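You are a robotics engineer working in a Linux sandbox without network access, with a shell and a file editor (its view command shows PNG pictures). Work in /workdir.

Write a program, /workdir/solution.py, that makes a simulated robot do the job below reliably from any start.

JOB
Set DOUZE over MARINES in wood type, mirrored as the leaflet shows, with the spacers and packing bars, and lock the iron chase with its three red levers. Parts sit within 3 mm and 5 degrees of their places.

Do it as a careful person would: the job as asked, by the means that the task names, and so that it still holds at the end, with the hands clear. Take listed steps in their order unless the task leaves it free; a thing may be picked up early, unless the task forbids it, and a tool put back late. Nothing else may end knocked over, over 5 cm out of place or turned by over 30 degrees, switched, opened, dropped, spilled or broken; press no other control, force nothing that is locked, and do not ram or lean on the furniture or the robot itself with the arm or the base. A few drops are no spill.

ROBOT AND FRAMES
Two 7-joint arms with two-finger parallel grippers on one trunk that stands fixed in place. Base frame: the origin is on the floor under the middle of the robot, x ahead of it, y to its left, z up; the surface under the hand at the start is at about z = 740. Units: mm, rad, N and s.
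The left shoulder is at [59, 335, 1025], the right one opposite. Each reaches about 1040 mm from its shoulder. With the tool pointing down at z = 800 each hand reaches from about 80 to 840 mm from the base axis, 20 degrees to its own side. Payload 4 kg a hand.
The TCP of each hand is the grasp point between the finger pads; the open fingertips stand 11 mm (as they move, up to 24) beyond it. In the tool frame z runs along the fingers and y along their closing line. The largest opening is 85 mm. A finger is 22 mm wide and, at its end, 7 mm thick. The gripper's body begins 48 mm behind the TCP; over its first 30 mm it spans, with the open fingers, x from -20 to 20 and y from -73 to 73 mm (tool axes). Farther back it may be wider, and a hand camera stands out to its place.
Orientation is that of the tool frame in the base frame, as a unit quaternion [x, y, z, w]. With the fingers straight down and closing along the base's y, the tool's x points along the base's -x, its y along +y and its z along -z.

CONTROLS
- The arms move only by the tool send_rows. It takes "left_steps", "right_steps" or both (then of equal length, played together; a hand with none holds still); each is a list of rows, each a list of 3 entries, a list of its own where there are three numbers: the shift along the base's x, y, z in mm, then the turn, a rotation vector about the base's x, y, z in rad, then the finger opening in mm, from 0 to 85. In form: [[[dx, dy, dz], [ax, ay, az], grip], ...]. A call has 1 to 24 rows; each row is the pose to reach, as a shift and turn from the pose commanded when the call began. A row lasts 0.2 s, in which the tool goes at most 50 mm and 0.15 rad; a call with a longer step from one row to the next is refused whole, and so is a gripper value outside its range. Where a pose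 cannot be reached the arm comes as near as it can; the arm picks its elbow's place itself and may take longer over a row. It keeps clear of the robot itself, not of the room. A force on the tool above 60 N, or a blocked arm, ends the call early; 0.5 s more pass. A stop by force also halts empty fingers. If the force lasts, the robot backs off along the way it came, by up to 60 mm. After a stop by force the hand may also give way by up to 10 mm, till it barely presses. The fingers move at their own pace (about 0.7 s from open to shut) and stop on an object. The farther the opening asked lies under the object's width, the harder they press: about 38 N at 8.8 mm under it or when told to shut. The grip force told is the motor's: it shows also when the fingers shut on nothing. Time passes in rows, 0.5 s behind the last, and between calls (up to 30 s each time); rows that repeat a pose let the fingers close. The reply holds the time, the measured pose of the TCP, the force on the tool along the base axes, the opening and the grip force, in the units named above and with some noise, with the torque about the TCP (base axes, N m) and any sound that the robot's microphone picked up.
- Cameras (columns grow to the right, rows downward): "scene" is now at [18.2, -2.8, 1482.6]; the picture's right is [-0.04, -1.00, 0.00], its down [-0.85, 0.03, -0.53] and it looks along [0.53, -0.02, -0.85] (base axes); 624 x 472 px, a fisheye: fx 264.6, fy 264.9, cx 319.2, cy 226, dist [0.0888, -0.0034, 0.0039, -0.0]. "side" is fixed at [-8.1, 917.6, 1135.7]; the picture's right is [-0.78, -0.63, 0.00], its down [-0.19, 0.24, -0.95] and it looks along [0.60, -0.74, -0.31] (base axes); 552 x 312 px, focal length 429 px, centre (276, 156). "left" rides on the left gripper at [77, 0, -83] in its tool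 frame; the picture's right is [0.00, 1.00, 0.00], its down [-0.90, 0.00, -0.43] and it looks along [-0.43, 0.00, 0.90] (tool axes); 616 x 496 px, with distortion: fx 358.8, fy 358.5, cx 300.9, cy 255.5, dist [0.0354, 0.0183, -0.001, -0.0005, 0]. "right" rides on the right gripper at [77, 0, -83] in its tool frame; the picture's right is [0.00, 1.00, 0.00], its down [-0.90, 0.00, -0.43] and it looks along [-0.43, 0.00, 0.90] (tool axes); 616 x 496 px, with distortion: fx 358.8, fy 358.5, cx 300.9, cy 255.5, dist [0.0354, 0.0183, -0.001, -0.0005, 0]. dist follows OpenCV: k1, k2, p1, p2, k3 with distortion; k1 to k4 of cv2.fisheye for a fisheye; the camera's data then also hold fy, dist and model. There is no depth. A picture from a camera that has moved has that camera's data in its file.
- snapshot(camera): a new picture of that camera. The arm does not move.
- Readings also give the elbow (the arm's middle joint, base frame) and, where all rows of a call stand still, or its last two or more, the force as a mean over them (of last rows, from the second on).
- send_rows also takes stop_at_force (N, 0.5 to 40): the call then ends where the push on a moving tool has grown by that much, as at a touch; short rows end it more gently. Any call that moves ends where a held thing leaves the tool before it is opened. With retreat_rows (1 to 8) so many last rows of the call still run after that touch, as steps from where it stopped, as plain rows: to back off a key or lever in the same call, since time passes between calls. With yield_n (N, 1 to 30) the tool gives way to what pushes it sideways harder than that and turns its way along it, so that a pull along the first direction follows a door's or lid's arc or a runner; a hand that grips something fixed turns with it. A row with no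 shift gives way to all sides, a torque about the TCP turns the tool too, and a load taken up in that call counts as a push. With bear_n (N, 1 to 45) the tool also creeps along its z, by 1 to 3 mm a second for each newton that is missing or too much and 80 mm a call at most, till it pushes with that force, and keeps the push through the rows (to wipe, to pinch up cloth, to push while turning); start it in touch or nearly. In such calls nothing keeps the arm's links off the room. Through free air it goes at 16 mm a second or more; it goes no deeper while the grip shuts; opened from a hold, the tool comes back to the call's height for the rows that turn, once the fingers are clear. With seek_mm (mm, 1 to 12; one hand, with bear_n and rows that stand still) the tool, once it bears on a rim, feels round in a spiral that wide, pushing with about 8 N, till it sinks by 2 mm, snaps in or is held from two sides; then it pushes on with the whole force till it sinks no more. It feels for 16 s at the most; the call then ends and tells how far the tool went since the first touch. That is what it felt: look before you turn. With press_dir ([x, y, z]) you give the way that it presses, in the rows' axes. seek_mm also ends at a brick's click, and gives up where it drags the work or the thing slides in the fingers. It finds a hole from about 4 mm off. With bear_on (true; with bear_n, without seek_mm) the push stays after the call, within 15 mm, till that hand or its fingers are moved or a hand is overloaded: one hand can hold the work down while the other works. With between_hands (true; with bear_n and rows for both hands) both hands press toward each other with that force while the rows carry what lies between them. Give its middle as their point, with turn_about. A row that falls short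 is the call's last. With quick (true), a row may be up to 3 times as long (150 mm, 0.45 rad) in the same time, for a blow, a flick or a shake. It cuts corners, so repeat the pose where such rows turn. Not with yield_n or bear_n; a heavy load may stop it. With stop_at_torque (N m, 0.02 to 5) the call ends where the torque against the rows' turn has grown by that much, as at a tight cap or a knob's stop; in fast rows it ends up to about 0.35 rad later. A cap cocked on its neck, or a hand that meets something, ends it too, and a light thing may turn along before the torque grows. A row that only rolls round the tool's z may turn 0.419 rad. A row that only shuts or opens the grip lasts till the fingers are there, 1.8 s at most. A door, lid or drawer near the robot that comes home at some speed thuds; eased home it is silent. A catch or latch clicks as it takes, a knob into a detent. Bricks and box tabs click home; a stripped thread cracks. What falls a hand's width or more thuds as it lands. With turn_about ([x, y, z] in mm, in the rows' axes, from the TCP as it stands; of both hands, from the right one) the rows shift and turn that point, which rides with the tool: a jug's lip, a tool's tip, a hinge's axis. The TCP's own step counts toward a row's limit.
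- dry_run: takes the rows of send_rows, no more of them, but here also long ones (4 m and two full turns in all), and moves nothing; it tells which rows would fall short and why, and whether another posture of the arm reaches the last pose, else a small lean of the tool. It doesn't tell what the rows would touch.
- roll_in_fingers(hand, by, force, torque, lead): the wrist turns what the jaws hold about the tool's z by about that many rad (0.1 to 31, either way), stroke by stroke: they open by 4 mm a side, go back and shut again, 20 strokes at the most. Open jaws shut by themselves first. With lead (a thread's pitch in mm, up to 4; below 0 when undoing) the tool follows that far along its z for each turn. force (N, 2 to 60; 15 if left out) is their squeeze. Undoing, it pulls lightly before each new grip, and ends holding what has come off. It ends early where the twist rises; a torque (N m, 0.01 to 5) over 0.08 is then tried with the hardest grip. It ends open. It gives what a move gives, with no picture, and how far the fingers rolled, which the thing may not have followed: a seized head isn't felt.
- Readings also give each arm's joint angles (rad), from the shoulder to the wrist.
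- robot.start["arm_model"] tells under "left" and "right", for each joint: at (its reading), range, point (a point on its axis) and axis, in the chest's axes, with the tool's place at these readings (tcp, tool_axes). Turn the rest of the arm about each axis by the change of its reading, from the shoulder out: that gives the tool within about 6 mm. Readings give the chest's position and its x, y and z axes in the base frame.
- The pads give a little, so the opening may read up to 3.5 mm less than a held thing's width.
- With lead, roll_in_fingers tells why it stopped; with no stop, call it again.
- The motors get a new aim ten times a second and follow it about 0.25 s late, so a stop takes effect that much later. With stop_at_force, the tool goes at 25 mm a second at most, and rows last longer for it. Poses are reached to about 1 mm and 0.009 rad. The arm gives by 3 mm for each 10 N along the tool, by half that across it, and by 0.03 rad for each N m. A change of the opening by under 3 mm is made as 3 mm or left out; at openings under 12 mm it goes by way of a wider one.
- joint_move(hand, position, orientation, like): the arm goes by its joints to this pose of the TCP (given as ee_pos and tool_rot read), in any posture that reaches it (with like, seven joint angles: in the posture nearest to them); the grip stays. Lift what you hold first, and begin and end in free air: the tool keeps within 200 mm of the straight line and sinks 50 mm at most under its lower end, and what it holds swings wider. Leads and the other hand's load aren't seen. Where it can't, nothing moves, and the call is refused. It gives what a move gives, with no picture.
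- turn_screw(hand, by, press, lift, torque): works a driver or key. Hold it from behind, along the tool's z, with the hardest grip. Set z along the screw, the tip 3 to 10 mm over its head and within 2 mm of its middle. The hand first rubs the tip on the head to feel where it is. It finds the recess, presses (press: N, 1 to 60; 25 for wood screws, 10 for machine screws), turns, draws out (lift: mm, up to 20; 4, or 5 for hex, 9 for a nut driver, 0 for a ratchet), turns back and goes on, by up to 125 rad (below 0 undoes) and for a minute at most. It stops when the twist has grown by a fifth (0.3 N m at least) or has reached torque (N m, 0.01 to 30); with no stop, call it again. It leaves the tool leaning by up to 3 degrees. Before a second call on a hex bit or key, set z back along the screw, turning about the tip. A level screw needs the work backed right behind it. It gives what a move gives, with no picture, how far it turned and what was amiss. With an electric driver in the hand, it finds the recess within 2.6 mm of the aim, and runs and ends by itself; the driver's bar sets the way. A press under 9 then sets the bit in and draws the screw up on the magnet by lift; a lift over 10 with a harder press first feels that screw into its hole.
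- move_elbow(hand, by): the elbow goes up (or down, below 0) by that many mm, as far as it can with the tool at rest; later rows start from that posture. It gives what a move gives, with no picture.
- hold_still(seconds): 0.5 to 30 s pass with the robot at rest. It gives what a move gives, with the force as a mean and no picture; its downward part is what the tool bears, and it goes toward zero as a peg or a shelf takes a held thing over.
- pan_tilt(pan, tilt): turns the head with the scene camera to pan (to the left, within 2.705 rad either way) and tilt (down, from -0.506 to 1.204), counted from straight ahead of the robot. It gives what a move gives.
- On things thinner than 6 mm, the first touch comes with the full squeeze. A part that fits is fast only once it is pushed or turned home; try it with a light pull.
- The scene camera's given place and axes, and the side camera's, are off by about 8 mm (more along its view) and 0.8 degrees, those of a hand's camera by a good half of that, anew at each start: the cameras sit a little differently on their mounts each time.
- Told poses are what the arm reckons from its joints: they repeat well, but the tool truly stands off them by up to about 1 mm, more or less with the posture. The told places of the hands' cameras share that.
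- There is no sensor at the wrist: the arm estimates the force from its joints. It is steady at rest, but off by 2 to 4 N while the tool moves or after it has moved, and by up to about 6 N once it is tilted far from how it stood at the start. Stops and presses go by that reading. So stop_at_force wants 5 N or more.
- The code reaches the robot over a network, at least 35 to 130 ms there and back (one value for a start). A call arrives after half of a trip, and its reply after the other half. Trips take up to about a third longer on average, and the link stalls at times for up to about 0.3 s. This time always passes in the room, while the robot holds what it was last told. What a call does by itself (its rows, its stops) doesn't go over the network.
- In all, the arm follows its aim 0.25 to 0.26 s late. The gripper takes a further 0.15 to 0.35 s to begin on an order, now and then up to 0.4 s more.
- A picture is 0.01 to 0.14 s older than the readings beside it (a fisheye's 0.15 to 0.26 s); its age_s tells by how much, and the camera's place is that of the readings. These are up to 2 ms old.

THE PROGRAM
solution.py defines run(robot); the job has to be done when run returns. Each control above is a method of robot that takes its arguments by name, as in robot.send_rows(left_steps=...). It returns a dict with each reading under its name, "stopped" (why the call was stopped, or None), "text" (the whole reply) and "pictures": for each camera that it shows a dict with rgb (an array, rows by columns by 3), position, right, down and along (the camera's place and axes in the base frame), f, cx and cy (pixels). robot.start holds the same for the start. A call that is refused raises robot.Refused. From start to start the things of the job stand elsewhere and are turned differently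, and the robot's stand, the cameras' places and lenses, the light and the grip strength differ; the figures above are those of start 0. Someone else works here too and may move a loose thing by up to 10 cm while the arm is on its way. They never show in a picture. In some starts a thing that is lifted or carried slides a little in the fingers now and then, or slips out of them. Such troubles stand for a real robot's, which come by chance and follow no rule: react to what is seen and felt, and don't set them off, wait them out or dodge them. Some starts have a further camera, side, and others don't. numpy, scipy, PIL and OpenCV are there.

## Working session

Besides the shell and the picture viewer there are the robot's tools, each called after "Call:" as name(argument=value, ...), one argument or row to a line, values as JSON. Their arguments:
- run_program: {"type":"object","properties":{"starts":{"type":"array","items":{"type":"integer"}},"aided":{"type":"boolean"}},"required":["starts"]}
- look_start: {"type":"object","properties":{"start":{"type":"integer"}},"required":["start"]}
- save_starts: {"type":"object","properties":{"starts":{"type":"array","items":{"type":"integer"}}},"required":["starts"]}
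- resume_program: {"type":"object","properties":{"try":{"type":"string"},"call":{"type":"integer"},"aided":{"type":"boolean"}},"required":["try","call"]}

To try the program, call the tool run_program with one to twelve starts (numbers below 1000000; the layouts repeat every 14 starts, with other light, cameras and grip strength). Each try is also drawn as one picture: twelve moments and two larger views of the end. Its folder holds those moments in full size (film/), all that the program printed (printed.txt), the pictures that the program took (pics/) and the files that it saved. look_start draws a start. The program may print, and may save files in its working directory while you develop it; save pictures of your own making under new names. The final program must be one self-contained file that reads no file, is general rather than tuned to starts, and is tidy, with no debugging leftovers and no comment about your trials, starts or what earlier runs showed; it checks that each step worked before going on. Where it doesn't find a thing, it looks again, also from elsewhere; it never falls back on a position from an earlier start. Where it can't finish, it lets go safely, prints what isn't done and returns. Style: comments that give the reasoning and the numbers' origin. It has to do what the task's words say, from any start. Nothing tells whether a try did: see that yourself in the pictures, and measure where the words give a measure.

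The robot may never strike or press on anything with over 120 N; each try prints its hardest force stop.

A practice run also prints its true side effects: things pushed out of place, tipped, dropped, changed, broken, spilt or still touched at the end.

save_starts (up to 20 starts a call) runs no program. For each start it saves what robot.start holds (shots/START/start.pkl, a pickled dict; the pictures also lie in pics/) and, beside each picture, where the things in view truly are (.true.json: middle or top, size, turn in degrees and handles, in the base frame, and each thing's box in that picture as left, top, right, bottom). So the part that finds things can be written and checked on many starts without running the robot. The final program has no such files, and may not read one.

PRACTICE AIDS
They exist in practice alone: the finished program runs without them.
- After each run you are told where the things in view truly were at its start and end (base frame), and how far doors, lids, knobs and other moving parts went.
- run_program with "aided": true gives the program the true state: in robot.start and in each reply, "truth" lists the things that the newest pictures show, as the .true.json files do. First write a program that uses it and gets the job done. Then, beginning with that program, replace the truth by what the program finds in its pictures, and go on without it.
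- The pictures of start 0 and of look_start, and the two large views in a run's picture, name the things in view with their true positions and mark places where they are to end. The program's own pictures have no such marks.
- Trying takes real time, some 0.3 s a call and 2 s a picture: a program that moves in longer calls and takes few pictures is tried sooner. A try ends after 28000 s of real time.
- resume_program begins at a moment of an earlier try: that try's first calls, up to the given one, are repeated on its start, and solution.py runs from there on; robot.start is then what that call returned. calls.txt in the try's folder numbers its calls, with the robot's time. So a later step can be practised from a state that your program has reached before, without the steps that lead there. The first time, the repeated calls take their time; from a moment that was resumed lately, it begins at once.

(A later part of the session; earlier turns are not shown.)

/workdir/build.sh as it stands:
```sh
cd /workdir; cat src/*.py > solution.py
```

```bash
cd /workdir && cat src/g_bench.py src/h_plan.py
```

```text
# ---------------------------------------------------------- what lies on the table

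class Bench:
    """All that is known of the table: what stands, what lies loose and what is set."""

    def __init__(self, chase, tall):
        self.chase, self.tall = chase, tall
        self.loose, self.set = [], []

    @property
    def table_z(self):
        return self.chase.pose[2, 3] - STONE_HEIGHT

    def floor_under(self, point):
        on_stone = self.chase.stone().distance(np.array([[*point[:2], self.table_z + 10]]))[0] < 0
        return self.table_z + STONE_HEIGHT * on_stone

    def standing(self):
        return [*self.tall, self.chase.stone(), *self.chase.ironwork()]

    def things(self, without=None):
        return [box for box in self.standing() + self.set + self.loose if box is not without]

    def obstacles(self, floor, without=None):
        """What stands higher than a floor."""
        return [box for box in self.things(without) if box.centre[2] + box.height / 2 > floor + 1]

    def clutter(self, without=None):
        """What could hide a part or be taken for its wood."""
        return [box for box in self.things(without) if box.kind not in ("stone", "rail", "cam", "post")]

    def without(self, part):
        bench = Bench(self.chase, self.tall)
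        bench.loose, bench.set = [box for box in self.loose if box is not part], self.set
        return bench

    def replace(self, old, new):
        self.loose = [box for box in self.loose if box is not old] + ([new] if new else [])

    def observe(self, view, centre, radius):
        """Bring what is known of the table round a spot up to date with a picture."""
        on_table = [box for box in self.loose if self.floor_under(box.centre) == self.table_z]
        known = [box for box in self.things() if box not in on_table]
        for old in on_table:
            top = old.surface(5.0)
            top = top[top[:, 2] > old.centre[2]]
            hidden = view.sample(np.float32(view.outline(known)), top).any()
            if view.shows(top).all() and not hidden and view.sample(view.wood, top).mean() < 0.12:
                self.replace(old, None)
        parts, strays = find_parts(view, self.table_z, known, centre, radius)
        for new in parts + strays:
            rivals = [old for old in self.loose if old in on_table and min(
                old.distance(new.centre[None]), new.distance(old.centre[None])) < 2]
            # A nearer look counts for more, as long as this picture agrees with it.
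            if any(old.kind != "wood" and (new.kind == "wood" or old.seen_from < 0.8 * new.seen_from)
                   and Window(view, old).likeness(old.pose) > 0.6 for old in rivals):
                continue
            self.loose = [box for box in self.loose if box not in rivals] + [new]

# ------------------------------------------------------------------- the forme

# The leaflet's order: line by line from the far rail, each from the right rail on,
# and last the short bar against the ends of the lines.
LINES = (("spacer", *"DOUZE", "spacer"), ("strip",), tuple("MARINES"), ("long bar",))
HALF_TURN = turn(z=np.pi)


@dataclass
class Slot:
    kind: str
    u: float
    v: float

    def pose(self, chase, du=0.0, dv=0.0):
        return chase.pose @ shift(self.u + du, self.v + dv, SIZES[self.kind][2] / 2)

    def error(self, chase, part):
        """How far a part lies from this slot, along u and v, and how far it is turned."""
        local = inverse(self.pose(chase)) @ part.pose
        twist = yaw_of(local)
        return local[:2, 3], wrap(twist) if len(senses(self.kind)) == 1 else wrap(2 * twist) / 2

    def ways(self):
        """How the part can be set down with room for the fingers: the axis they close
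        along (0 for u), where they grip along the other, and how far short of the slot
        (du, dv) it lands. A finger needs 13 mm, 2.5 to let go and some to spare."""
        if self.kind == "strip":
            return [(1, grip, (6, 22)) for grip in (0, 25, -25, 50, -50)]
        # The cams leave no room beside the bars, so each is held by the end that
        # sticks out past the type, and then pushed in lengthwise.
        if self.kind == "long bar":
            return [(1, 85, (21, 3))]
        if self.kind == "short bar":
            return [(0, 36, (3, 32))]
        return [(1, 2, (7, 21)), (0, 0, (21, 7)), (0, 5, (21, 7)), (0, 3, (21, 13))]


def forme():
    slots, v = [], 0
    for line in LINES:
        u = 0
        for kind in line:
            width, depth, _ = SIZES[kind]
            slots.append(Slot(kind, u + width / 2, v + depth / 2))
            u += width
        v += depth
    width, depth, _ = SIZES["short bar"]
    return slots + [Slot("short bar", u + width / 2, depth / 2)]


def senses(kind):
    """The turns that leave a part looking the same."""
    return [np.eye(4)] if kind in GLYPHS and kind not in "IO" else [np.eye(4), HALF_TURN]


# -------------------------------------------------------- planning a hand's work

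LIFT = 62.0             # a carried part clears letters on the stone (43 mm) and the levers
RELEASE = 5.0           # the fingers open by this much to let go
TIP_HEIGHT = 3.0        # over the floor; the arm's height is known to about 1 mm
LEANS = np.radians((0, 10, -10, 20, -20, 30, -30, 40, -40))
UP = np.array([0.0, 0.0, 1.0])


@dataclass
class Transfer:
    """One pick and place."""
    arm: Arm
    part: Box
    pick: np.ndarray        # the hand's poses at both ends
    place: np.ndarray
    width: float            # of the part between the fingers
    cost: float
    opening: float = OPEN   # of the fingers on the way in

    @property
    def landed(self):
        return self.part.at(self.place @ inverse(self.pick) @ self.part.pose)


def grasp(part, closing, along, lean):
    """The hand's pose to take a part across a level direction, off its middle by some
    way, leaning about that direction so that the pads stay flat on the part."""
    fingers = apply(turn(*closing * lean), -UP)
    pose = np.eye(4)
    pose[:3, :3] = np.stack([np.cross(closing, fingers), closing, fingers], 1)
    floor = part.centre[2] - part.height / 2
    tip = TIP_HEIGHT + PAD_WIDTH / 2 * abs(np.sin(lean))
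    held = (tip + min(part.height, 20)) / 2       # the middle of what the pads cover
    point = np.r_[part.centre[:2], floor + held] + along
    pose[:3, 3] = point + fingers * ((held - tip) / np.cos(lean) - tip_reach(width_along(part, closing)))
    return pose


def width_along(part, direction):
    return float(np.abs(direction @ part.pose[:3, :3]) @ part.size)


def hand_room(bench, pose, gap, floor, without=None):
    """The hand's least distance from the things that stand above a floor."""
    points = apply(pose, hand_points(round(gap)))
    if points[:, 2].min() < floor + 1:
        return -1.0
    return clearance(points, bench.obstacles(floor, without))


def part_room(bench, part, without):
    floor = part.centre[2] - part.height / 2
    return clearance(part.surface(), bench.obstacles(floor, without))


def awkwardness(arm, pose):
    """A cost for leaning, for crossing to the other side and for the last bit of reach."""
    radius, bearing, _, _, *lean = arm.posture(pose)
    return 2 * np.hypot(*lean) + 0.5 * max(-arm.sign * bearing, 0) + max(radius - 660, 0) / 200


def transfers(arms, part, pick, place, width, cost=0.0):
    for arm in arms:
        if arm.reaches(pick, place, raised(pick, LIFT + 25), raised(place, LIFT)):
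            yield Transfer(arm, part, pick, place, width,
                           cost + awkwardness(arm, pick) + awkwardness(arm, place) / 2
                           + np.linalg.norm(pick - arm.pose).clip(0, 30) / 100)


def best_transfer(bench, options, also=lambda transfer: True):
    """The cheapest transfer that keeps clear at both ends. Being tight adds to its cost."""
    best = None
    for option in sorted(options, key=lambda option: option.cost):
        if best and option.cost >= best.cost:
            break
        part, landed = option.part, option.landed
        rooms = []
        for spare in (14, 10, 7):       # both fingers' distance from the part, together
            opening = min(option.width + spare, OPEN)
            room = hand_room(bench, option.pick, opening, bench.floor_under(part.centre), part)
            rooms.append((min(room, (opening - option.width) / 2), opening))
            if room > spare / 2:
                break
        room, option.opening = max(rooms)
        if room < 1.5:
            continue
        landing = min(part_room(bench, landed, part), hand_room(
            bench, option.place, min(option.width + RELEASE, OPEN), bench.floor_under(landed.centre), part))
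        option.cost += 0.3 * max(5 - room, 0) + 0.4 * max(4 - landing, 0)
        if landing > 1.5 and (not best or option.cost < best.cost) and also(option):
            best = option
    return best


def plan_setting(bench, arms, part, slot):
    """A transfer that lands the part in the chase, ready to be pushed into its slot."""
    if not part.upright:
        return None
    chase, options = bench.chase, []
    for rank, (axis, grip, short) in enumerate(slot.ways()):
        landed = part.at(slot.pose(chase, *short))
        if part_room(bench, landed, part) < 1.5:
            continue
        for flip, lean, sense in itertools.product((1, -1), LEANS, senses(part.kind)):
            place = grasp(landed, flip * chase.pose[:3, axis], grip * chase.pose[:3, 1 - axis], lean)
            pick = part.pose @ sense @ inverse(landed.pose) @ place
            options += transfers(arms, part, pick, place, part.size[axis], 0.15 * rank)
    return best_transfer(bench, options)


def free_spots(bench, part):
    """Places on the table before the chase with the most room round them, nearest first."""
    things = [box for box in bench.things(part) if box.kind != "rail"]
    middle = bench.chase.middle - STONE_HEIGHT * UP
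    spots = middle + np.array(list(itertools.product(range(-290, -59, 23), range(-400, 401, 25), [0])))
    room = np.min([box.distance(spots + 10 * UP) for box in things], axis=0)
    wanted = max(part.size) / 2 + 60
    order = np.argsort(np.maximum(wanted - room, 0) + np.linalg.norm(spots - part.centre, axis=1) / 40
                       + np.maximum(400 - spots[:, 0], 0) / 3)
    chosen = []
    for spot in spots[order]:
        if all(np.linalg.norm(spot - other) > 90 for other in chosen + [part.centre]):
            chosen.append(spot)
            if len(chosen) == 3:
                break
    return chosen


def level_axes(part):
    """The directions across which the fingers can take a part where it lies."""
    return [flip * part.pose[:3, axis] for axis in range(3) for flip in (1, -1)
            if abs(part.pose[2, axis]) < 0.5 and part.size[axis] < OPEN - 5]


def plan_shifting(bench, arms, part, also=lambda transfer: True):
    """A transfer to a free spot of the table, for a part that is hemmed in or far out."""
    for spot in free_spots(bench, part):
        options = []
        for closing, lean in itertools.product(level_axes(part), LEANS):
            along = np.cross(UP, closing)
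            spare = max(width_along(part, along) / 2 - 6, 0)
            for share in (0, 0.5, -0.5, 1, -1):
                pick = grasp(part, closing, along * spare * share, lean)
                if not any(arm.reaches(pick) for arm in arms):
                    continue
                for yaw in np.radians(np.arange(0, 360, 45)):
                    motion = (shift(*spot + UP * part.height / 2) @ turn(z=yaw - yaw_of(part.pose))
                              @ shift(*-part.centre))
                    options += transfers(arms, part, pick, motion @ pick,
                                         width_along(part, closing), 0.5 * abs(share))
        best = best_transfer(bench, options, also)
        if best:
            return best
    return None


@dataclass
class Push:
    arm: Arm
    start: np.ndarray
    direction: np.ndarray
    distance: float         # from the start until the part is where it is wanted


RUN_UP = 4.0


def plan_push(bench, arms, part, direction, distance):
    """A push with the flat side of the shut fingertips, low and on the middle of the face
    if there is room, else from above the rails and cams."""
    across, floor = np.cross(UP, direction), part.centre[2] - part.height / 2
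    face = np.r_[part.centre[:2], floor] - direction * width_along(part, direction) / 2
    pads = np.vstack([box.surface(3.0) for box in finger_boxes(SHUT) if box.kind == "pad"])
    options = []
    for flip, ahead, aside in itertools.product((0, np.pi), np.radians((0, 8, 16, 24)),
                                                np.radians((0, 10, -10))):
        pose = turn(x=aside, y=-ahead) @ turn(z=np.arctan2(*direction[1::-1]) + flip) @ DOWN
        if pose[:3, 2] @ direction < -0.03:      # a trailing tip would push at the top edge
            continue
        points = apply(pose, pads)
        low = points[points[:, 2] < points[:, 2].min() + 4]
        lead = direction * (low @ direction).max() + across * (low @ across).mean() + UP * low[:, 2].min()
        for height, side in itertools.product((2.5, CAM_HEIGHT + 1.5), (0, 3, -3, 6, -6)):
            if height > 3 and width_along(part, direction) < 20:    # it would topple
                continue
            start = shift(*face - RUN_UP * direction + side * across + height * UP - lead) @ pose
            end = shift(*direction * (RUN_UP + distance)) @ start
            options += [(awkwardness(arm, start) + 0.1 * abs(side) + 0.05 * height
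                         + np.linalg.norm(start[:3, 3] - arm.pose[:3, 3]).clip(0, 300) / 500
                         + 0.05 * abs(arm.posture(start)[3] - arm.posture(arm.pose)[3]),
                         Push(arm, start, direction, RUN_UP + distance))
                        for arm in arms if arm.reaches(end, raised(start, LIFT))]
    best = (np.inf, None)
    for cost, push in sorted(options, key=lambda option: option[0]):
        if cost >= best[0]:
            break
        # At the end the fingers may well touch the neighbours too.
        room = min(hand_room(bench, shift(*direction * way) @ push.start, SHUT, floor, part)
                   for way in np.linspace(0, max(push.distance - 4, 0), 4))
        if room > 1.2:
            best = min(best, (cost + 0.4 * max(3.5 - room, 0), push), key=lambda option: option[0])
    return best[1]


LEVER_GRIP = 30.0       # from the pivot; the pads' 14 mm then stay on the lever


def plan_swing(bench, arms, index):
    """An arm, and a function that gives its hand's pose for the lever at any angle."""
    chase, options = bench.chase, []
    pads = np.vstack([box.surface(3.0) for box in finger_boxes(SHUT) if box.kind == "pad"])
    for flip, ahead in itertools.product((0, np.pi), np.radians((0, 7, 14))):
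        def pose_at(turned, flip=flip, ahead=ahead):
            frame = chase.lever_frame(index, turned)
            pose = turn(y=-ahead) @ turn(z=yaw_of(frame) + np.pi / 2 + flip) @ DOWN
            points = apply(pose, pads)
            low = points[points[:, 2] < points[:, 2].min() + 8] @ frame[:3, :3]
            lead = [low[:, 0].mean(), low[:, 1].max(), low[:, 2].min()]
            return shift(*apply(frame, np.subtract([LEVER_GRIP, -LEVER_WIDTH / 2, LEVER_TOP - 7.5],
                                                   lead))) @ pose
        path = [pose_at(turned) for turned in np.linspace(-0.3, LEVER_SWING + 0.25, 12)]
        options += [(max(awkwardness(arm, pose) for pose in path), arm, pose_at) for arm in arms
                    if arm.reaches(*path, raised(path[0], LIFT), raised(path[-1], LIFT))
                    and np.ptp([arm.posture(pose)[3] for pose in path]) < np.pi]
    if not options:
        raise Stuck("a lever is out of reach")
    return min(options, key=lambda option: option[0])[1:]
```

```bash
cd /workdir && cat src/i_job.py src/z_dev.py
```

```text
# ---------------------------------------------------------------------- the job

HOVER = 60.0        # fingertips travel this high over the table: clear of letters on the stone
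SIGHT = np.array([0.0, -0.2, 1.0]) / np.hypot(0.2, 1.0)     # in the picture, above the fingers
FIELD = (0.65, 0.3)     # how far from there the picture is free, as tangents across and up


class Job:
    def __init__(self, robot):
        self.robot = robot
        self.arms = [Arm(robot, "left"), Arm(robot, "right")]
        self.bench = None
        self.sidestep = 0.0     # a twist of the hand between two looks, to get out of glare

    # ------------------------------------------------------------ getting about

    def park(self, arm):
        """Draw a hand back to its own side, out of the other's way and the head's view."""
        if np.linalg.norm(arm.rest - arm.pose) > 20:
            self.rise(arm)
            arm.follow(arm.route(arm.pose, arm.rest, self.bench.things()))

    def rise(self, arm):
        """Straight up until the fingertips are clear of everything that lies about."""
        lowest = apply(arm.pose, hand_points(round(arm.grip)))[:, 2].min()
        missing = self.bench.table_z + HOVER - lowest
        if missing > 3:
            arm.move(raised(arm.pose, missing), 12)

    def travel(self, arm, goal, grip=None, load=()):
        for other in self.arms:
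            if other is not arm:
                self.park(other)
        self.rise(arm)
        arm.grip = arm.grip if grip is None else grip
        arm.follow(arm.route(arm.pose, goal, self.bench.things(), load))

    def look_at(self, target, distance, arms=None, yaws=None, extent=()):
        """A picture of a spot, and of the points of its extent, from as nearly straight
        above as a hand can get."""
        options, points = [], np.vstack([target, *extent])
        for arm in arms or self.arms:
            outward = np.arctan2(*(target - arm.shoulder)[1::-1])
            here = arm.posture(arm.pose)
            sight = arm.camera[:3, :3] @ SIGHT
            for yaw, lean in itertools.product(yaws or np.radians(np.arange(0, 360, 30)),
                                               np.radians((0, 12, 24, 36, 48, -15))):
                pose = turn(z=outward) @ turn(y=-lean) @ turn(z=yaw - outward) @ DOWN
                pose = shift(*target - apply(pose, arm.camera[:3, 3] + distance * sight)) @ pose
                if arm.reaches(pose):
                    there = arm.posture(pose)
                    slant = np.arccos(-pose[2, :3] @ sight)
                    seen = apply(inverse(pose @ arm.camera), points)
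                    outside = np.abs(seen[:, :2] / seen[:, 2:] - SIGHT[:2]) > FIELD
                    cost = (3 * max(slant, 0.3) + abs(lean) + 0.5 * abs(there[1]) + 2 * outside.any()
                            + 0.2 * abs(there[3] - here[3] - self.sidestep))
                    options.append((cost, arm, pose))
        for _, arm, pose in sorted(options, key=lambda option: option[0]):
            hand = apply(pose, hand_points(round(arm.grip)))
            ray = np.linspace(apply(pose, arm.camera[:3, 3]), target, 12)
            if (hand[:, 2].min() > self.bench.table_z + HOVER - 5
                    and clearance(np.vstack([hand, ray]), self.bench.tall) > 15):
                self.travel(arm, pose)
                return arm.look()
        raise Setback("no hand can look at that spot")

    # ---------------------------------------------------------- finding the way

    def find_fixtures(self):
        """What stands on the table, roughly, with the head's camera. Gives the spots
        that look like wood."""
        for arm in self.arms:
            arm.untangle()
        ahead = shift(680, -100, TABLE_Z + STONE_HEIGHT) @ turn(z=np.pi / 2)
        for pan, tilt in ((0.0, 0.85), (0.25, 0.95), (-0.25, 0.75)):
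            self.robot.pan_tilt(pan=pan, tilt=tilt)
            self.robot.hold_still(seconds=0.5)
            view = View(self.robot.snapshot(camera="scene")["pictures"]["scene"])
            chase, chase_score = Chase.find(view, ahead, (240, 320, 0.6))
            leaflet, leaflet_score = find_leaflet(view, chase)
            note("fixtures", chase.pose[:2, 3], chase_score, leaflet.centre, leaflet_score)
            if min(chase_score, leaflet_score) > 0.45:
                spots, tall = find_patches(view, chase, leaflet)
                self.bench = Bench(chase, [leaflet, *tall])
                return np.reshape(spots, (-1, 3))
        raise Stuck("the chase and the leaflet were not found")

    def gauge(self, arm):
        """Seat a hand's camera and find the chase as this arm reckons it."""
        chase, views = self.bench.chase, []
        arm.grip = SHUT
        # Turning the hand tells the camera's shift from the chase's; looking from both
        # ends tells the camera's roll from the chase's turn.
        for degrees, distance, u, v in ((0, 280, 114, 64), (30, 220, 0, 110), (75, 230, 230, 110),
                                        (120, 240, 10, 40), (165, 220, 220, 50), (205, 240, 0, 110),
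                                        (245, 220, 230, 100), (280, 240, 60, 70)):
            try:
                views.append(self.look_at(apply(chase.pose, [u, v, 0]), distance, [arm],
                                          [arm.sign * np.radians(degrees)]))
            except Setback:
                continue
        if len(views) < 4:
            raise Setback("too few views of the chase")
        found = Chase.find(views[0], chase.pose, (48, 48, 0.12))[0]
        pose = calibrate(views, found.pose)[1]
        pose[2, 3] = self.touch_stone(arm, pose)
        arm.mount, pose, misfit = calibrate(views, pose)
        note(arm.side, len(views), arm.mount[:3, 3], rotation_vector(arm.mount) * 1000, pose[:3, 3],
             np.degrees(yaw_of(pose)), misfit)
        if misfit > 1.0:
            raise Setback("the pictures of the chase do not agree")
        arm.tint = Chase(pose).table_tint(views)
        return pose

    def touch_stone(self, arm, chase_pose):
        """The height of the stone, by a touch in the empty middle of the chase."""
        for lean, flip in itertools.product(np.radians((0, 8, 16, 24)), (0, np.pi)):
            pose = turn(y=-lean) @ turn(z=flip) @ DOWN
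            tips = apply(pose, hand_points(SHUT))[:, 2].min()
            pose = shift(*apply(chase_pose, [INNER[0] / 2 + 30 * arm.sign, 65, -tips])) @ pose
            if arm.reaches(pose, raised(pose, 50)):
                self.travel(arm, raised(pose, 50), SHUT)
                if not (arm.feel(raised(pose, 4), 4, 8) or arm.feel(raised(pose, -25), 1, 7)):
                    raise Setback("the stone was not felt")
                height = apply(arm.pose, hand_points(SHUT))[:, 2].min()
                self.rise(arm)
                return height
        raise Stuck("the chase is out of reach")

    def get_bearings(self):
        spots = self.find_fixtures()
        poses = [retried(self.gauge, arm) for arm in self.arms]
        found = [Chase(pose) for pose in poses]
        chase = Chase(poses[0] @ about([INNER[0] / 2, INNER[1] / 2, 0],
                                       turn(z=wrap(yaw_of(poses[1]) - yaw_of(poses[0])) / 2)))
        for arm, own in zip(self.arms, found):
            arm.offset = chase.middle - own.middle
        # The head camera's error is much the same round the chase as at it.
        error = shift(*chase.middle - self.bench.chase.middle)
        self.bench = Bench(chase, [box.at(error @ box.pose) for box in self.bench.tall])
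        return apply(error, spots)

    def inspect(self, spot, distance, radius, extent=()):
        """Look at a spot of the table, if a hand can, and note what lies there."""
        try:
            view = self.look_at(np.r_[spot[:2], self.bench.table_z + 10], distance, extent=extent)
        except Setback as why:
            note("inspect", spot, why)
            return None
        self.bench.observe(view, spot, radius)
        return view

    def survey(self, spots):
        """Look at all these spots, from right to left, from near enough to read a letter."""
        spots = spots[np.argsort(spots[:, 1])]
        around = np.array(list(itertools.product((-25, 25), (-25, 25), [0])))
        while len(spots):
            aim = spots[np.linalg.norm(spots - spots[0], axis=1) < 150].mean(0)
            view = self.inspect(aim, 270, 280)
            if view is None or not view.shows(spots[0] + around).all():
                view = self.inspect(spots[0], 240, 280)
            spots = spots[1:]
            if view is not None and len(spots):
                spots = spots[~view.shows(spots[:, None] + around).all(1)
                              | (np.linalg.norm(spots - view.eye, axis=1) > 330)
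                              | (view.sample(np.float32(view.outline(self.bench.tall)), spots) > 0)]
        self.clear_up()

    def clear_up(self):
        """Look closer, twice if need be, at whatever was not made out or only from afar."""
        for self.sidestep in (0.0, 2.0):
            for box in sorted(self.bench.loose, key=lambda box: box.centre[1]):
                if box in self.bench.loose and box.seen_from > (0 if box.kind == "wood" else 330):
                    long = max(box.size) > 70 or box.seen_from == np.inf
                    self.inspect(box.centre, 270 if long else 200, 170, box.corners())
        self.sidestep = 0.0

    # ------------------------------------------------------------ moving a part

    def refit(self, view, part):
        """Note where a part lies by this picture, starting from where it should be."""
        found, score = match(view, part, self.bench.clutter(part))
        note("  refit", part.kind, score, (found.centre - part.centre)[:2],
             np.degrees(wrap(yaw_of(found.pose) - yaw_of(part.pose))))
        if score < GOOD_MATCH:
            raise Setback(f"the {part.kind} is not seen where it was")
        self.bench.replace(part, found)
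        return found

    def carry(self, transfer, slot=None):
        """Take a part and set it down. The hand hovers over it."""
        arm, part = transfer.arm, transfer.part
        if (arm.move(raised(transfer.pick, 32), 25) or arm.feel(raised(transfer.pick, 6), 4, 9)
                or arm.feel(transfer.pick, 2, 9)):
            raise Setback("the fingers met something on the way down")
        arm.set_grip(transfer.width - 12)       # 9 mm under the width gives the full grip
        note("  gripped", arm.side, transfer.width, arm.gap, (arm.pose - transfer.pick)[:3, 3])
        if not -4.5 < arm.gap - transfer.width < 2.5:
            arm.set_grip(transfer.opening)
            raise Setback(f"the fingers did not close on the {part.kind}")
        hold = inverse(arm.pose) @ part.pose
        self.bench.replace(part, None)
        load = apply(hold, box_points(part.size, 12.0))
        arm.move(raised(arm.pose, self.bench.table_z + LIFT - part.corners()[:, 2].min()), 12)
        self.check_hold(arm, part, hold)
        place = transfer.landed.pose @ inverse(hold)
        self.travel(arm, raised(place, self.bench.table_z + LIFT - transfer.landed.corners()[:, 2].min()),
                    load=load)
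        self.check_hold(arm, part, hold)
        stopped = arm.feel(raised(place, 4), 4, 9) or arm.feel(raised(place, -1), 1, 7)
        note("  landed", stopped, (arm.pose - place)[:3, 3], arm.force, arm.gap)
        if slot:
            self.sidle(arm, part.at(arm.pose @ hold), slot)
        landed = part.at(shift(*(arm.pose @ hold - transfer.landed.pose)[:2, 3]) @ transfer.landed.pose)
        arm.set_grip(transfer.width + RELEASE)
        self.bench.replace(None, landed)
        arm.move(raised(arm.pose, 26), 7)
        return landed

    def check_hold(self, arm, part, hold):
        view = arm.look()
        held = part.at(arm.pose @ hold)

        def slip(pose, amounts):
            return arm.pose @ shift(amounts[0], 0, amounts[1]) @ about(
                [0, 0, 15], turn(y=amounts[2] / 30)) @ inverse(arm.pose) @ pose
        window = Window(view, held, [box for box in self.bench.clutter() if box.kind != "leaflet"])
        pose = window.fit(held.pose, slip, 3, (3, 1.5, 0.4))
        change = inverse(arm.pose) @ pose @ inverse(hold)
        note("  hold", window.likeness(held.pose), window.likeness(pose),
             (inverse(arm.pose) @ pose - hold)[[0, 2], 3], np.degrees(rotation_vector(change)[1]), arm.gap)

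    def sidle(self, arm, part, slot):
        """Slide the held part over the stone until it touches what it is to lie against,
        on the side where no finger is in the way."""
        chase = self.bench.chase
        axis = int(abs(arm.pose[:3, 1] @ chase.pose[:3, 0]) > 0.7)
        way, direction = slot.error(chase, part)[0][axis], -chase.pose[:3, axis]
        nearly = shift(*direction * (way - 2.5))
        if way < 10 and min(part_room(self.bench, part.at(nearly @ part.pose), None), hand_room(
                self.bench, nearly @ arm.pose, arm.gap + RELEASE, chase.pose[2, 3])) > 1:
            start = raised(arm.pose, 0.5)
            stopped = arm.feel(shift(*direction * (way + 2)) @ start, 1, 7)
            note("  sidled", way, stopped, (arm.pose - start)[:3, 3] @ direction, arm.force)

    def fetch(self, part, slot):
        """Bring a part into the chase, or else to where it can be taken for that."""
        for _ in range(4):
            transfer = plan_setting(self.bench, self.arms, part, slot)
            direct = transfer is not None
            transfer = transfer or plan_shifting(self.bench, self.arms, part, lambda option: plan_setting(
                self.bench.without(part), self.arms, option.landed, slot))
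            if not transfer:
                raise Setback(f"no way to take the {part.kind}")
            arm, hover = transfer.arm, raised(transfer.pick, LIFT + 25)
            if part.fresh and np.linalg.norm(hover - arm.pose) < 8 and np.linalg.norm(
                    rotation_vector(hover @ inverse(arm.pose))) < 0.15:
                note("  carry", arm.side, "direct" if direct else "shift", transfer.cost, transfer.opening,
                     np.degrees(arm.posture(transfer.pick)[3:]), np.degrees(arm.posture(transfer.place)[3:]))
                arm.grip = transfer.opening
                return self.carry(transfer, slot if direct else None)
            self.travel(arm, hover, transfer.opening)
            view = arm.look()
            part = self.refit(view, part)
            part.fresh = True
        raise Setback("the part does not stay where it is seen")

    def push(self, part, direction, distance, overshoot):
        push = plan_push(self.bench, self.arms, part, direction, distance)
        if not push:
            return False
        arm = push.arm
        lowest = apply(push.start, hand_points(SHUT))[:, 2].min()
        self.travel(arm, raised(push.start, self.bench.table_z + HOVER - lowest), SHUT)
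        if arm.feel(raised(push.start, 5), 4, 9) or arm.feel(push.start, 2, 9):
            raise Setback("the fingers met something on the way down")
        stopped = (arm.feel(shift(*direction * max(push.distance - 4, 1)) @ push.start, 3, 14)
                   or arm.feel(shift(*direction * (push.distance + overshoot)) @ push.start, 1, 10))
        gone = (arm.pose - push.start)[:3, 3] @ direction
        note("  push", arm.side, direction[:2], distance, stopped, gone - push.distance, arm.force,
             lowest - self.bench.chase.pose[2, 3], np.degrees(arm.posture(push.start)[3:]))
        back = shift(*-direction * 2.5) @ arm.pose
        arm.follow([back, *between(back, raised(back, 26), 9)])
        self.bench.replace(part, part.at(shift(*direction * min(gone - RUN_UP, distance)) @ part.pose))
        return True

    def push_home(self, part, slot):
        """Look and push by turns until the part sits in its slot."""
        chase = self.bench.chase
        for pushes in range(6):
            arm = min(self.arms, key=lambda arm: np.linalg.norm(arm.pose[:3, 3] - part.centre))
            view = self.look_at(part.centre, 230 if max(part.size) > 100 else 180, [arm],
                                extent=part.corners())
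            part = self.refit(view, part)
            error, twist = slot.error(chase, part)
            note("  off", error, np.degrees(twist))
            skew = np.abs(twist) * np.array(part.size[1::-1]) / 2
            if (error + skew).max() < (1.3 if pushes < 3 else 2.2):
                self.bench.replace(part, None)
                self.bench.set.append(part.at(slot.pose(chase)))
                return
            for axis in np.argsort(-error - skew):
                # Pressed home while still far off the other way, it would pivot on a corner.
                if self.push(part, -chase.pose[:3, axis], max(error[axis], 0),
                             2.0 if error[1 - axis] < 5 else -1.0):
                    part = self.bench.loose[-1]
                    break
            else:
                raise Setback(f"no room to push the {part.kind}")
        raise Setback(f"the {part.kind} does not go home")

    def set_part(self, slot):
        note(slot.kind, self.arms[0].reply["time_s"])
        for _ in range(3):
            part = min((box for box in self.bench.loose if box.kind == slot.kind),
                       key=lambda box: np.linalg.norm(box.centre - slot.pose(self.bench.chase)[:3, 3]))
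            if np.abs(slot.error(self.bench.chase, part)[0]).max() < 40:
                return self.push_home(part, slot)
            self.fetch(part, slot)

    # ------------------------------------------------------------------ locking

    def swing(self, index):
        chase = self.bench.chase
        arm, pose_at = plan_swing(self.bench, self.arms, index)
        turned = chase.turned[index]
        start = pose_at(turned - 0.17)
        self.travel(arm, raised(start, 35), SHUT)
        if arm.feel(start, 3, 9):
            raise Setback("the fingers met something on the way down")
        pivot = inverse(chase.lever_frame(index, 0))
        for goal in np.radians((60, 90, 105, 113, 120, 126, 132)):
            stop = arm.play([pose_at(a) for a in np.linspace(turned, goal, int((goal - turned) / 0.07) + 2)[1:]],
                            stop_at_force=35)
            turned = goal
            now, then = apply(pivot, arm.pose[:3, 3]), apply(pivot, pose_at(goal)[:3, 3])
            note("  lever", index, arm.side, np.degrees(goal), np.degrees(goal + wrap(np.arctan2(now[1], now[0]) - np.arctan2(then[1], then[0]))),
                 arm.force, stop)
            if stop or np.linalg.norm(arm.force) > 30:
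                break
        arm.move(pose_at(LEVER_SWING - 0.15), 4)
        chase.turned[index] = LEVER_SWING
        self.rise(arm)


def retried(step, *arguments, tries=3):
    for attempt in range(tries):
        try:
            return step(*arguments)
        except Setback as why:
            note("setback", why)
            if attempt == tries - 1:
                raise Stuck(str(why))


import pickle, time
np.set_printoptions(precision=2, suppress=True, linewidth=160)
NOTES = open('notes.txt', 'w') if 'run_path' in __name__ else __import__('sys').stdout
def note(*a):
    print(*[round(float(x), 2) if isinstance(x, (float, np.floating)) else x for x in a], f'#{len(LOG)}', file=NOTES, flush=True)

LOG = []
_look = Arm.look
def look(self):
    v = _look(self)
    LOG.append(dict(side=self.side, pose=self.pose, gap=self.gap, offset=self.offset.copy(), mount=self.mount, tint=self.tint, told=v.told))
    return v
Arm.look = look

def show(boxes):
    note(" | ".join(f"{b.kind} {b.centre[0]:.1f} {b.centre[1]:.1f} {np.degrees(yaw_of(b.pose)):.0f} @{b.seen_from:.0f}" for b in sorted(boxes, key=lambda b: b.kind)))

def run(robot):
    job = Job(robot)
    try:
        spots = job.get_bearings()
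        note(len(spots), [(b.kind, b.centre) for b in job.bench.tall])
        job.survey(spots)
        show(job.bench.loose)
        for slot in forme():
            job.set_part(slot)
        job.look_at(job.bench.chase.middle, 230)
        for index in range(3):
            job.swing(index)
        job.look_at(job.bench.chase.middle, 230)
    finally:
        pickle.dump(dict(log=LOG, chase=job.bench.chase.pose, tall=[vars(b) for b in job.bench.tall], loose=[vars(b) for b in job.bench.loose],
                         arms={a.side: (a.mount, a.tint, a.offset) for a in job.arms}), open("log.pkl", "wb"))
```

```bash
cd /workdir && sh build.sh && python3 -c "import solution" && echo ok
```

```text
ok
```

Call:
run_program(
  starts=[0],
)

```text
start 0: the program crashed; ended at 840 s after 411 calls; force stops 0; side effects: none; picture: runs/008_start0/film.png
truly, at the start (base frame, mm): blank spacer middle [635.0, -232.0, 748.0], turned 48.0 degrees; letter d block middle [427.0, 6.0, 752.0], turned -108.0 degrees; letter o block middle [390.0, 108.0, 752.0], turned -163.0 degrees; letter u block middle [535.0, -295.0, 752.0], turned -9.0 degrees; letter z block middle [662.0, -148.0, 752.0], turned -51.0 degrees; letter e block middle [453.0, -211.0, 752.0], turned 17.0 degrees; blank spacer middle [692.0, -206.0, 748.0], turned -36.0 degrees; letter m block middle [860.0, 389.0, 752.0], turned -180.0 degrees; letter a block middle [457.0, 485.0, 752.0], turned 146.0 degrees; letter r block middle [557.0, 267.0, 752.0], turned 83.0 degrees; letter i block middle [405.0, 332.0, 752.0], turned -49.0 degrees; letter n block middle [603.0, -174.0, 752.0], turned 110.0 degrees; letter e block middle [394.0, -53.0, 752.0], turned -23.0 degrees; letter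 s block middle [373.0, 161.0, 752.0], turned -81.0 degrees; thin spacing strip middle [703.0, 497.0, 748.0], turned 94.0 degrees; short packing bar middle [629.0, 422.0, 748.0], turned 89.0 degrees
truly, at the end (base frame, mm): blank spacer middle [636.0, 123.0, 768.0], turned 90.0 degrees; letter d block middle [636.0, -5.0, 772.0], turned -90.0 degrees; letter o block middle [636.0, 23.0, 772.0], turned -90.0 degrees; letter u block middle [636.0, 51.0, 772.0], turned -90.0 degrees; letter z block middle [636.0, 76.0, 772.0], turned -90.0 degrees; letter e block middle [453.0, -211.0, 752.0], turned 17.0 degrees; blank spacer middle [636.0, -31.0, 768.0], turned 90.0 degrees; letter m block middle [860.0, 389.0, 752.0], turned -180.0 degrees; letter a block middle [457.0, 485.0, 752.0], turned 146.0 degrees; letter r block middle [557.0, 267.0, 752.0], turned 83.0 degrees; letter i block middle [405.0, 332.0, 752.0], turned -49.0 degrees; letter n block middle [603.0, -174.0, 752.0], turned 110.0 degrees; letter e block middle [636.0, 99.0, 772.0], turned -90.0 degrees; letter s block middle [373.0, 161.0, 752.0], turned -81.0 degrees; thin spacing strip middle [614.0, 45.0, 768.0], turned -90.0 degrees; short packing bar middle [629.0, 422.0, 748.0], turned 89.0 degrees
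Traceback (most recent call last):
  File "solution.py", line 1682, in run
    job.set_part(slot)
    ~~~~~~~~~~~~^^^^^^
  File "solution.py", line 1620, in set_part
    self.fetch(part, slot)
    ~~~~~~~~~~^^^^^^^^^^^^
  File "solution.py", line 1563, in fetch
    self.travel(arm, hover, transfer.opening)
    ~~~~~~~~~~~^^^^^^^^^^^^^^^^^^^^^^^^^^^^^^
  File "solution.py", line 1337, in travel
    arm.follow(arm.route(arm.pose, goal, self.bench.things(), load))
               ~~~~~~~~~^^^^^^^^^^^^^^^^^^^^^^^^^^^^^^^^^^^^^^^^^^^
  File "solution.py", line 907, in route
    raise Setback("no clear way for the hand")
<run_path>.Setback: no clear way for the hand
```

```bash
cd /workdir && cat runs/008_start0/notes.txt; ls runs/008_start0 runs/008_start0/pics | head -30
```

```text
fixtures [670.22 -53.78] 0.7 [867.55  70.53 849.33] 0.69 #0
left 8 [ 2.33  3.11 -4.23] [-2.85  4.37 -9.39] [653.76 -43.8  759.92] 89.95 0.19 #8
right 8 [ 5.06 -1.99  2.64] [0.64 4.57 6.45] [654.3  -44.62 758.72] 89.95 0.2 #16
18 [('leaflet', array([851.18,  80.56, 849.25])), ('pot', array([931.83, 673.49, 859.92]))] #16
inspect [  77.09 -598.25  751.92] no hand can look at that spot #33
A 456.9 485.3 -34 @272 | C 509.5 339.1 95 @308 | D 427.8 5.0 72 @318 | E 453.2 -211.3 -163 @268 | E 394.6 -53.8 157 @267 | I 404.7 331.3 -49 @328 | M 860.5 389.5 1 @273 | N 603.2 -173.9 -70 @195 | O 390.5 107.4 -163 @278 | P 579.7 339.1 90 @293 | R 556.8 267.2 -97 @275 | S 373.7 160.8 99 @274 | U 535.0 -295.5 171 @276 | Z 662.4 -147.4 129 @213 | long bar 371.2 -435.6 80 @268 | short bar 628.4 422.0 179 @288 | spacer 692.2 -206.4 144 @268 | spacer 634.7 -232.3 -131 @267 | strip 703.2 497.2 94 @271 | wood 556.4 250.9 180 @inf | wood 185.9 732.2 90 @489 | wood 172.4 -612.2 180 @inf | wood 77.1 -598.2 180 @inf | wood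 190.8 -746.5 2 @inf | wood 294.5 -750.8 52 @inf #35
spacer 289.4 #35
  refit spacer 1.0 [0.19 0.05] 0.53 #36
  carry right direct 0.52 50 [46.24  0.    0.  ] [299.06   0.     0.  ] #36
  gripped right 36 36.0 [0.89 0.14 1.25] #36
  hold 0.94 0.94 [ 1.04 -0.85] -17.41 36.0 #37
  hold 0.82 0.82 [-0.4  -2.12] 0.89 36.0 #38
  landed False [0.01 0.04 0.3 ] [ 0.5  0.4 -0.5] 36.0 #38
  sidled 7.13 False 6.7 [-0.6  2.5 -0.9] #38
  refit spacer 0.91 [0.07 1.56] -0.01 #39
  off [ 1.9  21.63] -0.01 #39
  push right [ 1. -0.] 21.63 False -0.21 [-4.5  0.   0.9] 2.5 [210.27   0.    -0.  ] #39
  refit spacer 0.94 [-1.29 -1.4 ] -2.22 #40
  off [0.5 1.5] -2.23 #40
  push right [ 1. -0.] 1.5 False 0.26 [-5.8 -0.5 -0.4] 2.5 [209.24   0.    -0.  ] #40
  refit spacer 0.94 [-1.39  0.73] 2.13 #41
  off [1.23 1.4 ] -0.1 #41
  push right [ 1. -0.] 1.4 False -0.49 [-4.9 -1.7  0.2] 2.5 [209.27   0.    -0.  ] #41
  refit spacer 0.93 [-0.72  0.58] 0.12 #42
  off [1.81 1.21] 0.01 #42
D 315.0 #42
  refit D 0.97 [-0.9   1.36] 0.85 #43
  carry left direct 0.79 50 [113.84   0.     0.  ] [120.38   0.     0.  ] #43
  gripped left 36 36.0 [-0.28  0.35 -0.05] #43
  hold 0.94 0.97 [-1.53  1.89] 4.97 36.0 #44
  hold 0.93 0.98 [-1.51  1.39] 3.1 36.0 #45
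  landed False [-0.03  0.82  0.1 ] [ 0.8 -2.3  0.8] 36.0 #45
  sidled 7.79 False 7.2 [-1.   4.5  0.2] #45
  refit D 0.97 [-1.24 -0.22] 0.48 #46
  off [ 0.41 22.14] 0.48 #46
  push left [ 1. -0.] 22.14 False 0.63 [-3.1 -1.  -0.4] 2.5 [32.67  0.    0.  ] #46
  refit D 0.99 [0.27 0.19] -0.33 #47
  off [ 0.6  -0.27] 0.15 #47
O 435.2 #47
  refit O 0.99 [-0.23  0.51] 0.45 #48
  carry left direct 0.72 46 [50.81  0.    0.  ] [118.18   0.     0.  ] #48
  gripped left 36 36.0 [ 0.3  -0.64  0.45] #48
  hold 0.96 0.97 [-0.3   0.83] 4.54 36.0 #49
  hold 0.91 0.97 [-1.95  2.13] 5.01 36.0 #50
  landed False [0.68 0.07 0.3 ] [ 0.1 -0.5  2.9] 36.0 #50
  sidled 7.06 False 7.2 [-0.6  3.9  5.2] #50
  refit O 0.98 [-0.17  0.42] 0.27 #51
  off [ 0.33 20.19] 0.27 #51
  push left [ 1. -0.] 20.19 False 0.55 [-5.5  0.8  1.2] 2.5 [30.35  0.    0.  ] #51
  refit O 0.98 [-0.02 -0.19] -0.56 #52
  off [0.14 0.02] -0.29 #52
U 479.1 #52
  refit U 0.97 [-1.62  1.11] -0.05 #53
  carry right direct 0.54 50 [193.64   0.     0.  ] [305.09   0.     0.  ] #53
  gripped right 36 36.0 [0.05 0.04 0.05] #53
  hold 0.96 0.98 [ 0.7  -1.48] 1.35 36.0 #54
  hold 0.91 0.99 [-0.8  -0.23] 2.91 36.0 #55
  landed False [ 0.07  0.93 -0.2 ] [-0.2  0.1  2.2] 36.0 #55
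  sidled 7.83 True 7.2 [-1.   3.8 -1.1] #55
  refit U 0.98 [1.43 0.29] 0.57 #56
  off [ 0.96 20.46] 0.57 #56
  push right [ 1. -0.] 20.46 False -0.25 [-3.3  0.1 -0.8] 2.5 [216.17   0.    -0.  ] #56
  refit U 0.93 [-0.63  0.48] -0.12 #57
  off [1.44 0.88] 0.45 #57
  push left [-0. -1.] 1.44 False 0.06 [1.  3.8 1.1] 2.5 [113.48   0.     0.  ] #57
  refit U 0.98 [-0.66  5.2 ] 1.87 #58
  off [5.2  1.54] 2.32 #58
  push left [-0. -1.] 5.2 False 0.63 [-0.2  2.   1.9] 2.5 [113.14   0.     0.  ] #58
  refit U 0.98 [-0.44  1.21] -1.85 #59
  off [1.21 1.98] 0.47 #59
Z 560.2 #59
  refit Z 0.97 [-1.36  0.45] 0.37 #60
  carry right direct 0.69 50 [247.92   0.     0.  ] [306.78   0.     0.  ] #60
  gripped right 36 36.0 [0.26 0.5  0.25] #60
  hold 0.82 0.92 [-1.11 -0.43] -1.63 36.0 #61
  hold 0.89 0.97 [-1.23 -0.06] -1.0 36.0 #62
  landed False [-0.03  0.66 -0.1 ] [-2.2 -0.4  0.3] 36.0 #62
  sidled 7.57 False 7.3 [-0.3  5.7  0.1] #62
  refit Z 0.95 [1.23 3.19] 0.28 #63
  off [ 3.59 20.72] 0.28 #63
  push right [ 1. -0.] 20.72 False -0.34 [-5.   1.6  0.7] 2.5 [218.11   0.    -0.  ] #63
  refit Z 0.96 [-0.35 -1.91] -0.52 #64
  off [1.68 0.69] -0.25 #64
  push left [-0. -1.] 1.68 False 0.79 [ 1.1  1.8 -0.4] 2.5 [111.41   0.     0.  ] #64
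  refit Z 0.94 [-0.24  0.61] 0.14 #65
  off [0.61 0.93] -0.11 #65
E 627.7 #65
  refit E 0.96 [-1.2   0.45] 0.07 #66
  carry left direct 0.82 50 [206.62   0.     0.  ] [111.84   0.     0.  ] #66
  gripped left 36 36.0 [0.52 0.3  0.35] #66
  hold 0.97 0.98 [ 0.88 -1.92] -0.61 36.0 #67
  hold 0.98 0.99 [ 0.29 -0.73] 1.92 36.0 #68
  landed False [-0.16  0.43  0.3 ] [-0.6 -1.4  1.4] 36.0 #68
  sidled 7.47 False 6.9 [-1.5  2.5  2.2] #68
  refit E 0.97 [0.14 1.19] 0.19 #69
  off [ 1.82 20.21] 0.19 #69
  push left [ 1. -0.] 20.21 False 0.36 [-4.8  0.   1.6] 2.5 [23.71  0.    0.  ] #69
  refit E 0.97 [ 0.31 -0.37] -0.6 #70
  off [ 1.45 -0.31] -0.41 #70
  push left [-0. -1.] 1.45 False 0.34 [-0.2  2.4 -0.5] 2.5 [109.48   0.     0.  ] #70
  refit E 0.94 [-1.31  7.28] -0.53 #71
  off [7.27 1.  ] -0.94 #71
  push left [-0. -1.] 7.27 False 0.71 [ 0.5  3.2 -0.2] 2.5 [108.98   0.     0.  ] #71
  refit E 0.97 [-0.03  1.09] 1.01 #72
  off [1.09 1.03] 0.06 #72
spacer 697.4 #72
  refit spacer 0.99 [0.1  0.89] 0.24 #73
  carry right direct 1.1 50 [317.17   0.   -10.  ] [306.1   0.  -10. ] #73
  gripped right 36 36.0 [ 0.28 -0.24  0.79] #73
  hold 0.91 0.97 [ 3.86 -4.6 ] -35.66 36.0 #74
  hold 0.74 0.76 [ 18.77 -19.23] -15.69 36.0 #75
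  landed False [ 0.69 -0.37 -0.3 ] [-1.1  0.4  1.5] 36.0 #75
  sidled 6.6 False 6.3 [-1.8  3.  -1.4] #75
  refit spacer 0.92 [0.95 2.17] 1.27 #76
  off [ 2.61 20.21] 1.27 #76
  push right [ 1. -0.] 20.21 False 0.34 [-3.8  0.8 -0.5] 2.5 [221.06   0.    -0.  ] #76
  refit spacer 0.92 [-0.37 -0.52] -2.08 #77
  off [2.09 0.37] -0.8 #77
  push left [-0. -1.] 2.09 False 0.87 [-1.2  3.7 -0.3] 14.0 [107.19   0.     0.  ] #77
  refit spacer 0.96 [-0.27  2.84] 1.33 #78
  off [2.84 0.64] 0.52 #78
  push left [-0. -1.] 2.84 False 0.28 [0.3 1.7 0.7] 14.0 [107.13   0.     0.  ] #78
  refit spacer 0.96 [-0.06  3.03] -0.18 #79
  off [3.03 0.7 ] 0.34 #79
  push left [-0. -1.] 3.03 False 0.42 [1.6 2.7 1.9] 14.0 [107.12   0.     0.  ] #79
  refit spacer 0.93 [-0.45  2.  ] -0.26 #80
  off [2.   1.16] 0.08 #80
strip 787.3 #80
  refit strip 0.99 [ 0.35 -0.02] 0.01 #81
  carry left direct 0.45 22 [259.33   0.     0.  ] [117.62   0.     0.  ] #81
  gripped left 8 7.9 [-0.52 -0.48 -0.06] #81
  hold 0.83 0.79 [-0.75  3.86] 6.5 7.9 #82
  hold 0.93 0.93 [-0.81 -0.24] 1.74 7.9 #83
  landed False [ 0.31 -0.29  0.2 ] [ 1.  -0.1  2.2] 7.9 #83
  sidled 5.74 False 6.4 [0.1 2.6 1.2] #83
  refit strip 0.99 [0.02 1.12] -0.22 #84
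  off [ 0.53 22.32] -0.22 #84
  push left [ 1. -0.] 22.32 False 0.82 [-3.1  1.   1. ] 2.5 [28.99  0.    0.  ] #84
  refit strip 0.99 [ 0.66 -0.56] 0.45 #85
  off [-0.03 -0.66] 0.22 #85
M 840.0 #85
runs/008_start0:
calls.txt
film
film.png
log.pkl
notes.txt
pics
printed.txt
solution.py

runs/008_start0/pics:
000_left.json
000_left.png
000_right.json
000_right.png
000_scene.json
000_scene.png
000_side.json
000_side.png
006_scene.json
006_scene.png
009_left.json
009_left.png
011_left.json
011_left.png
013_left.json
013_left.png
016_left.json
016_left.png
018_left.json
```

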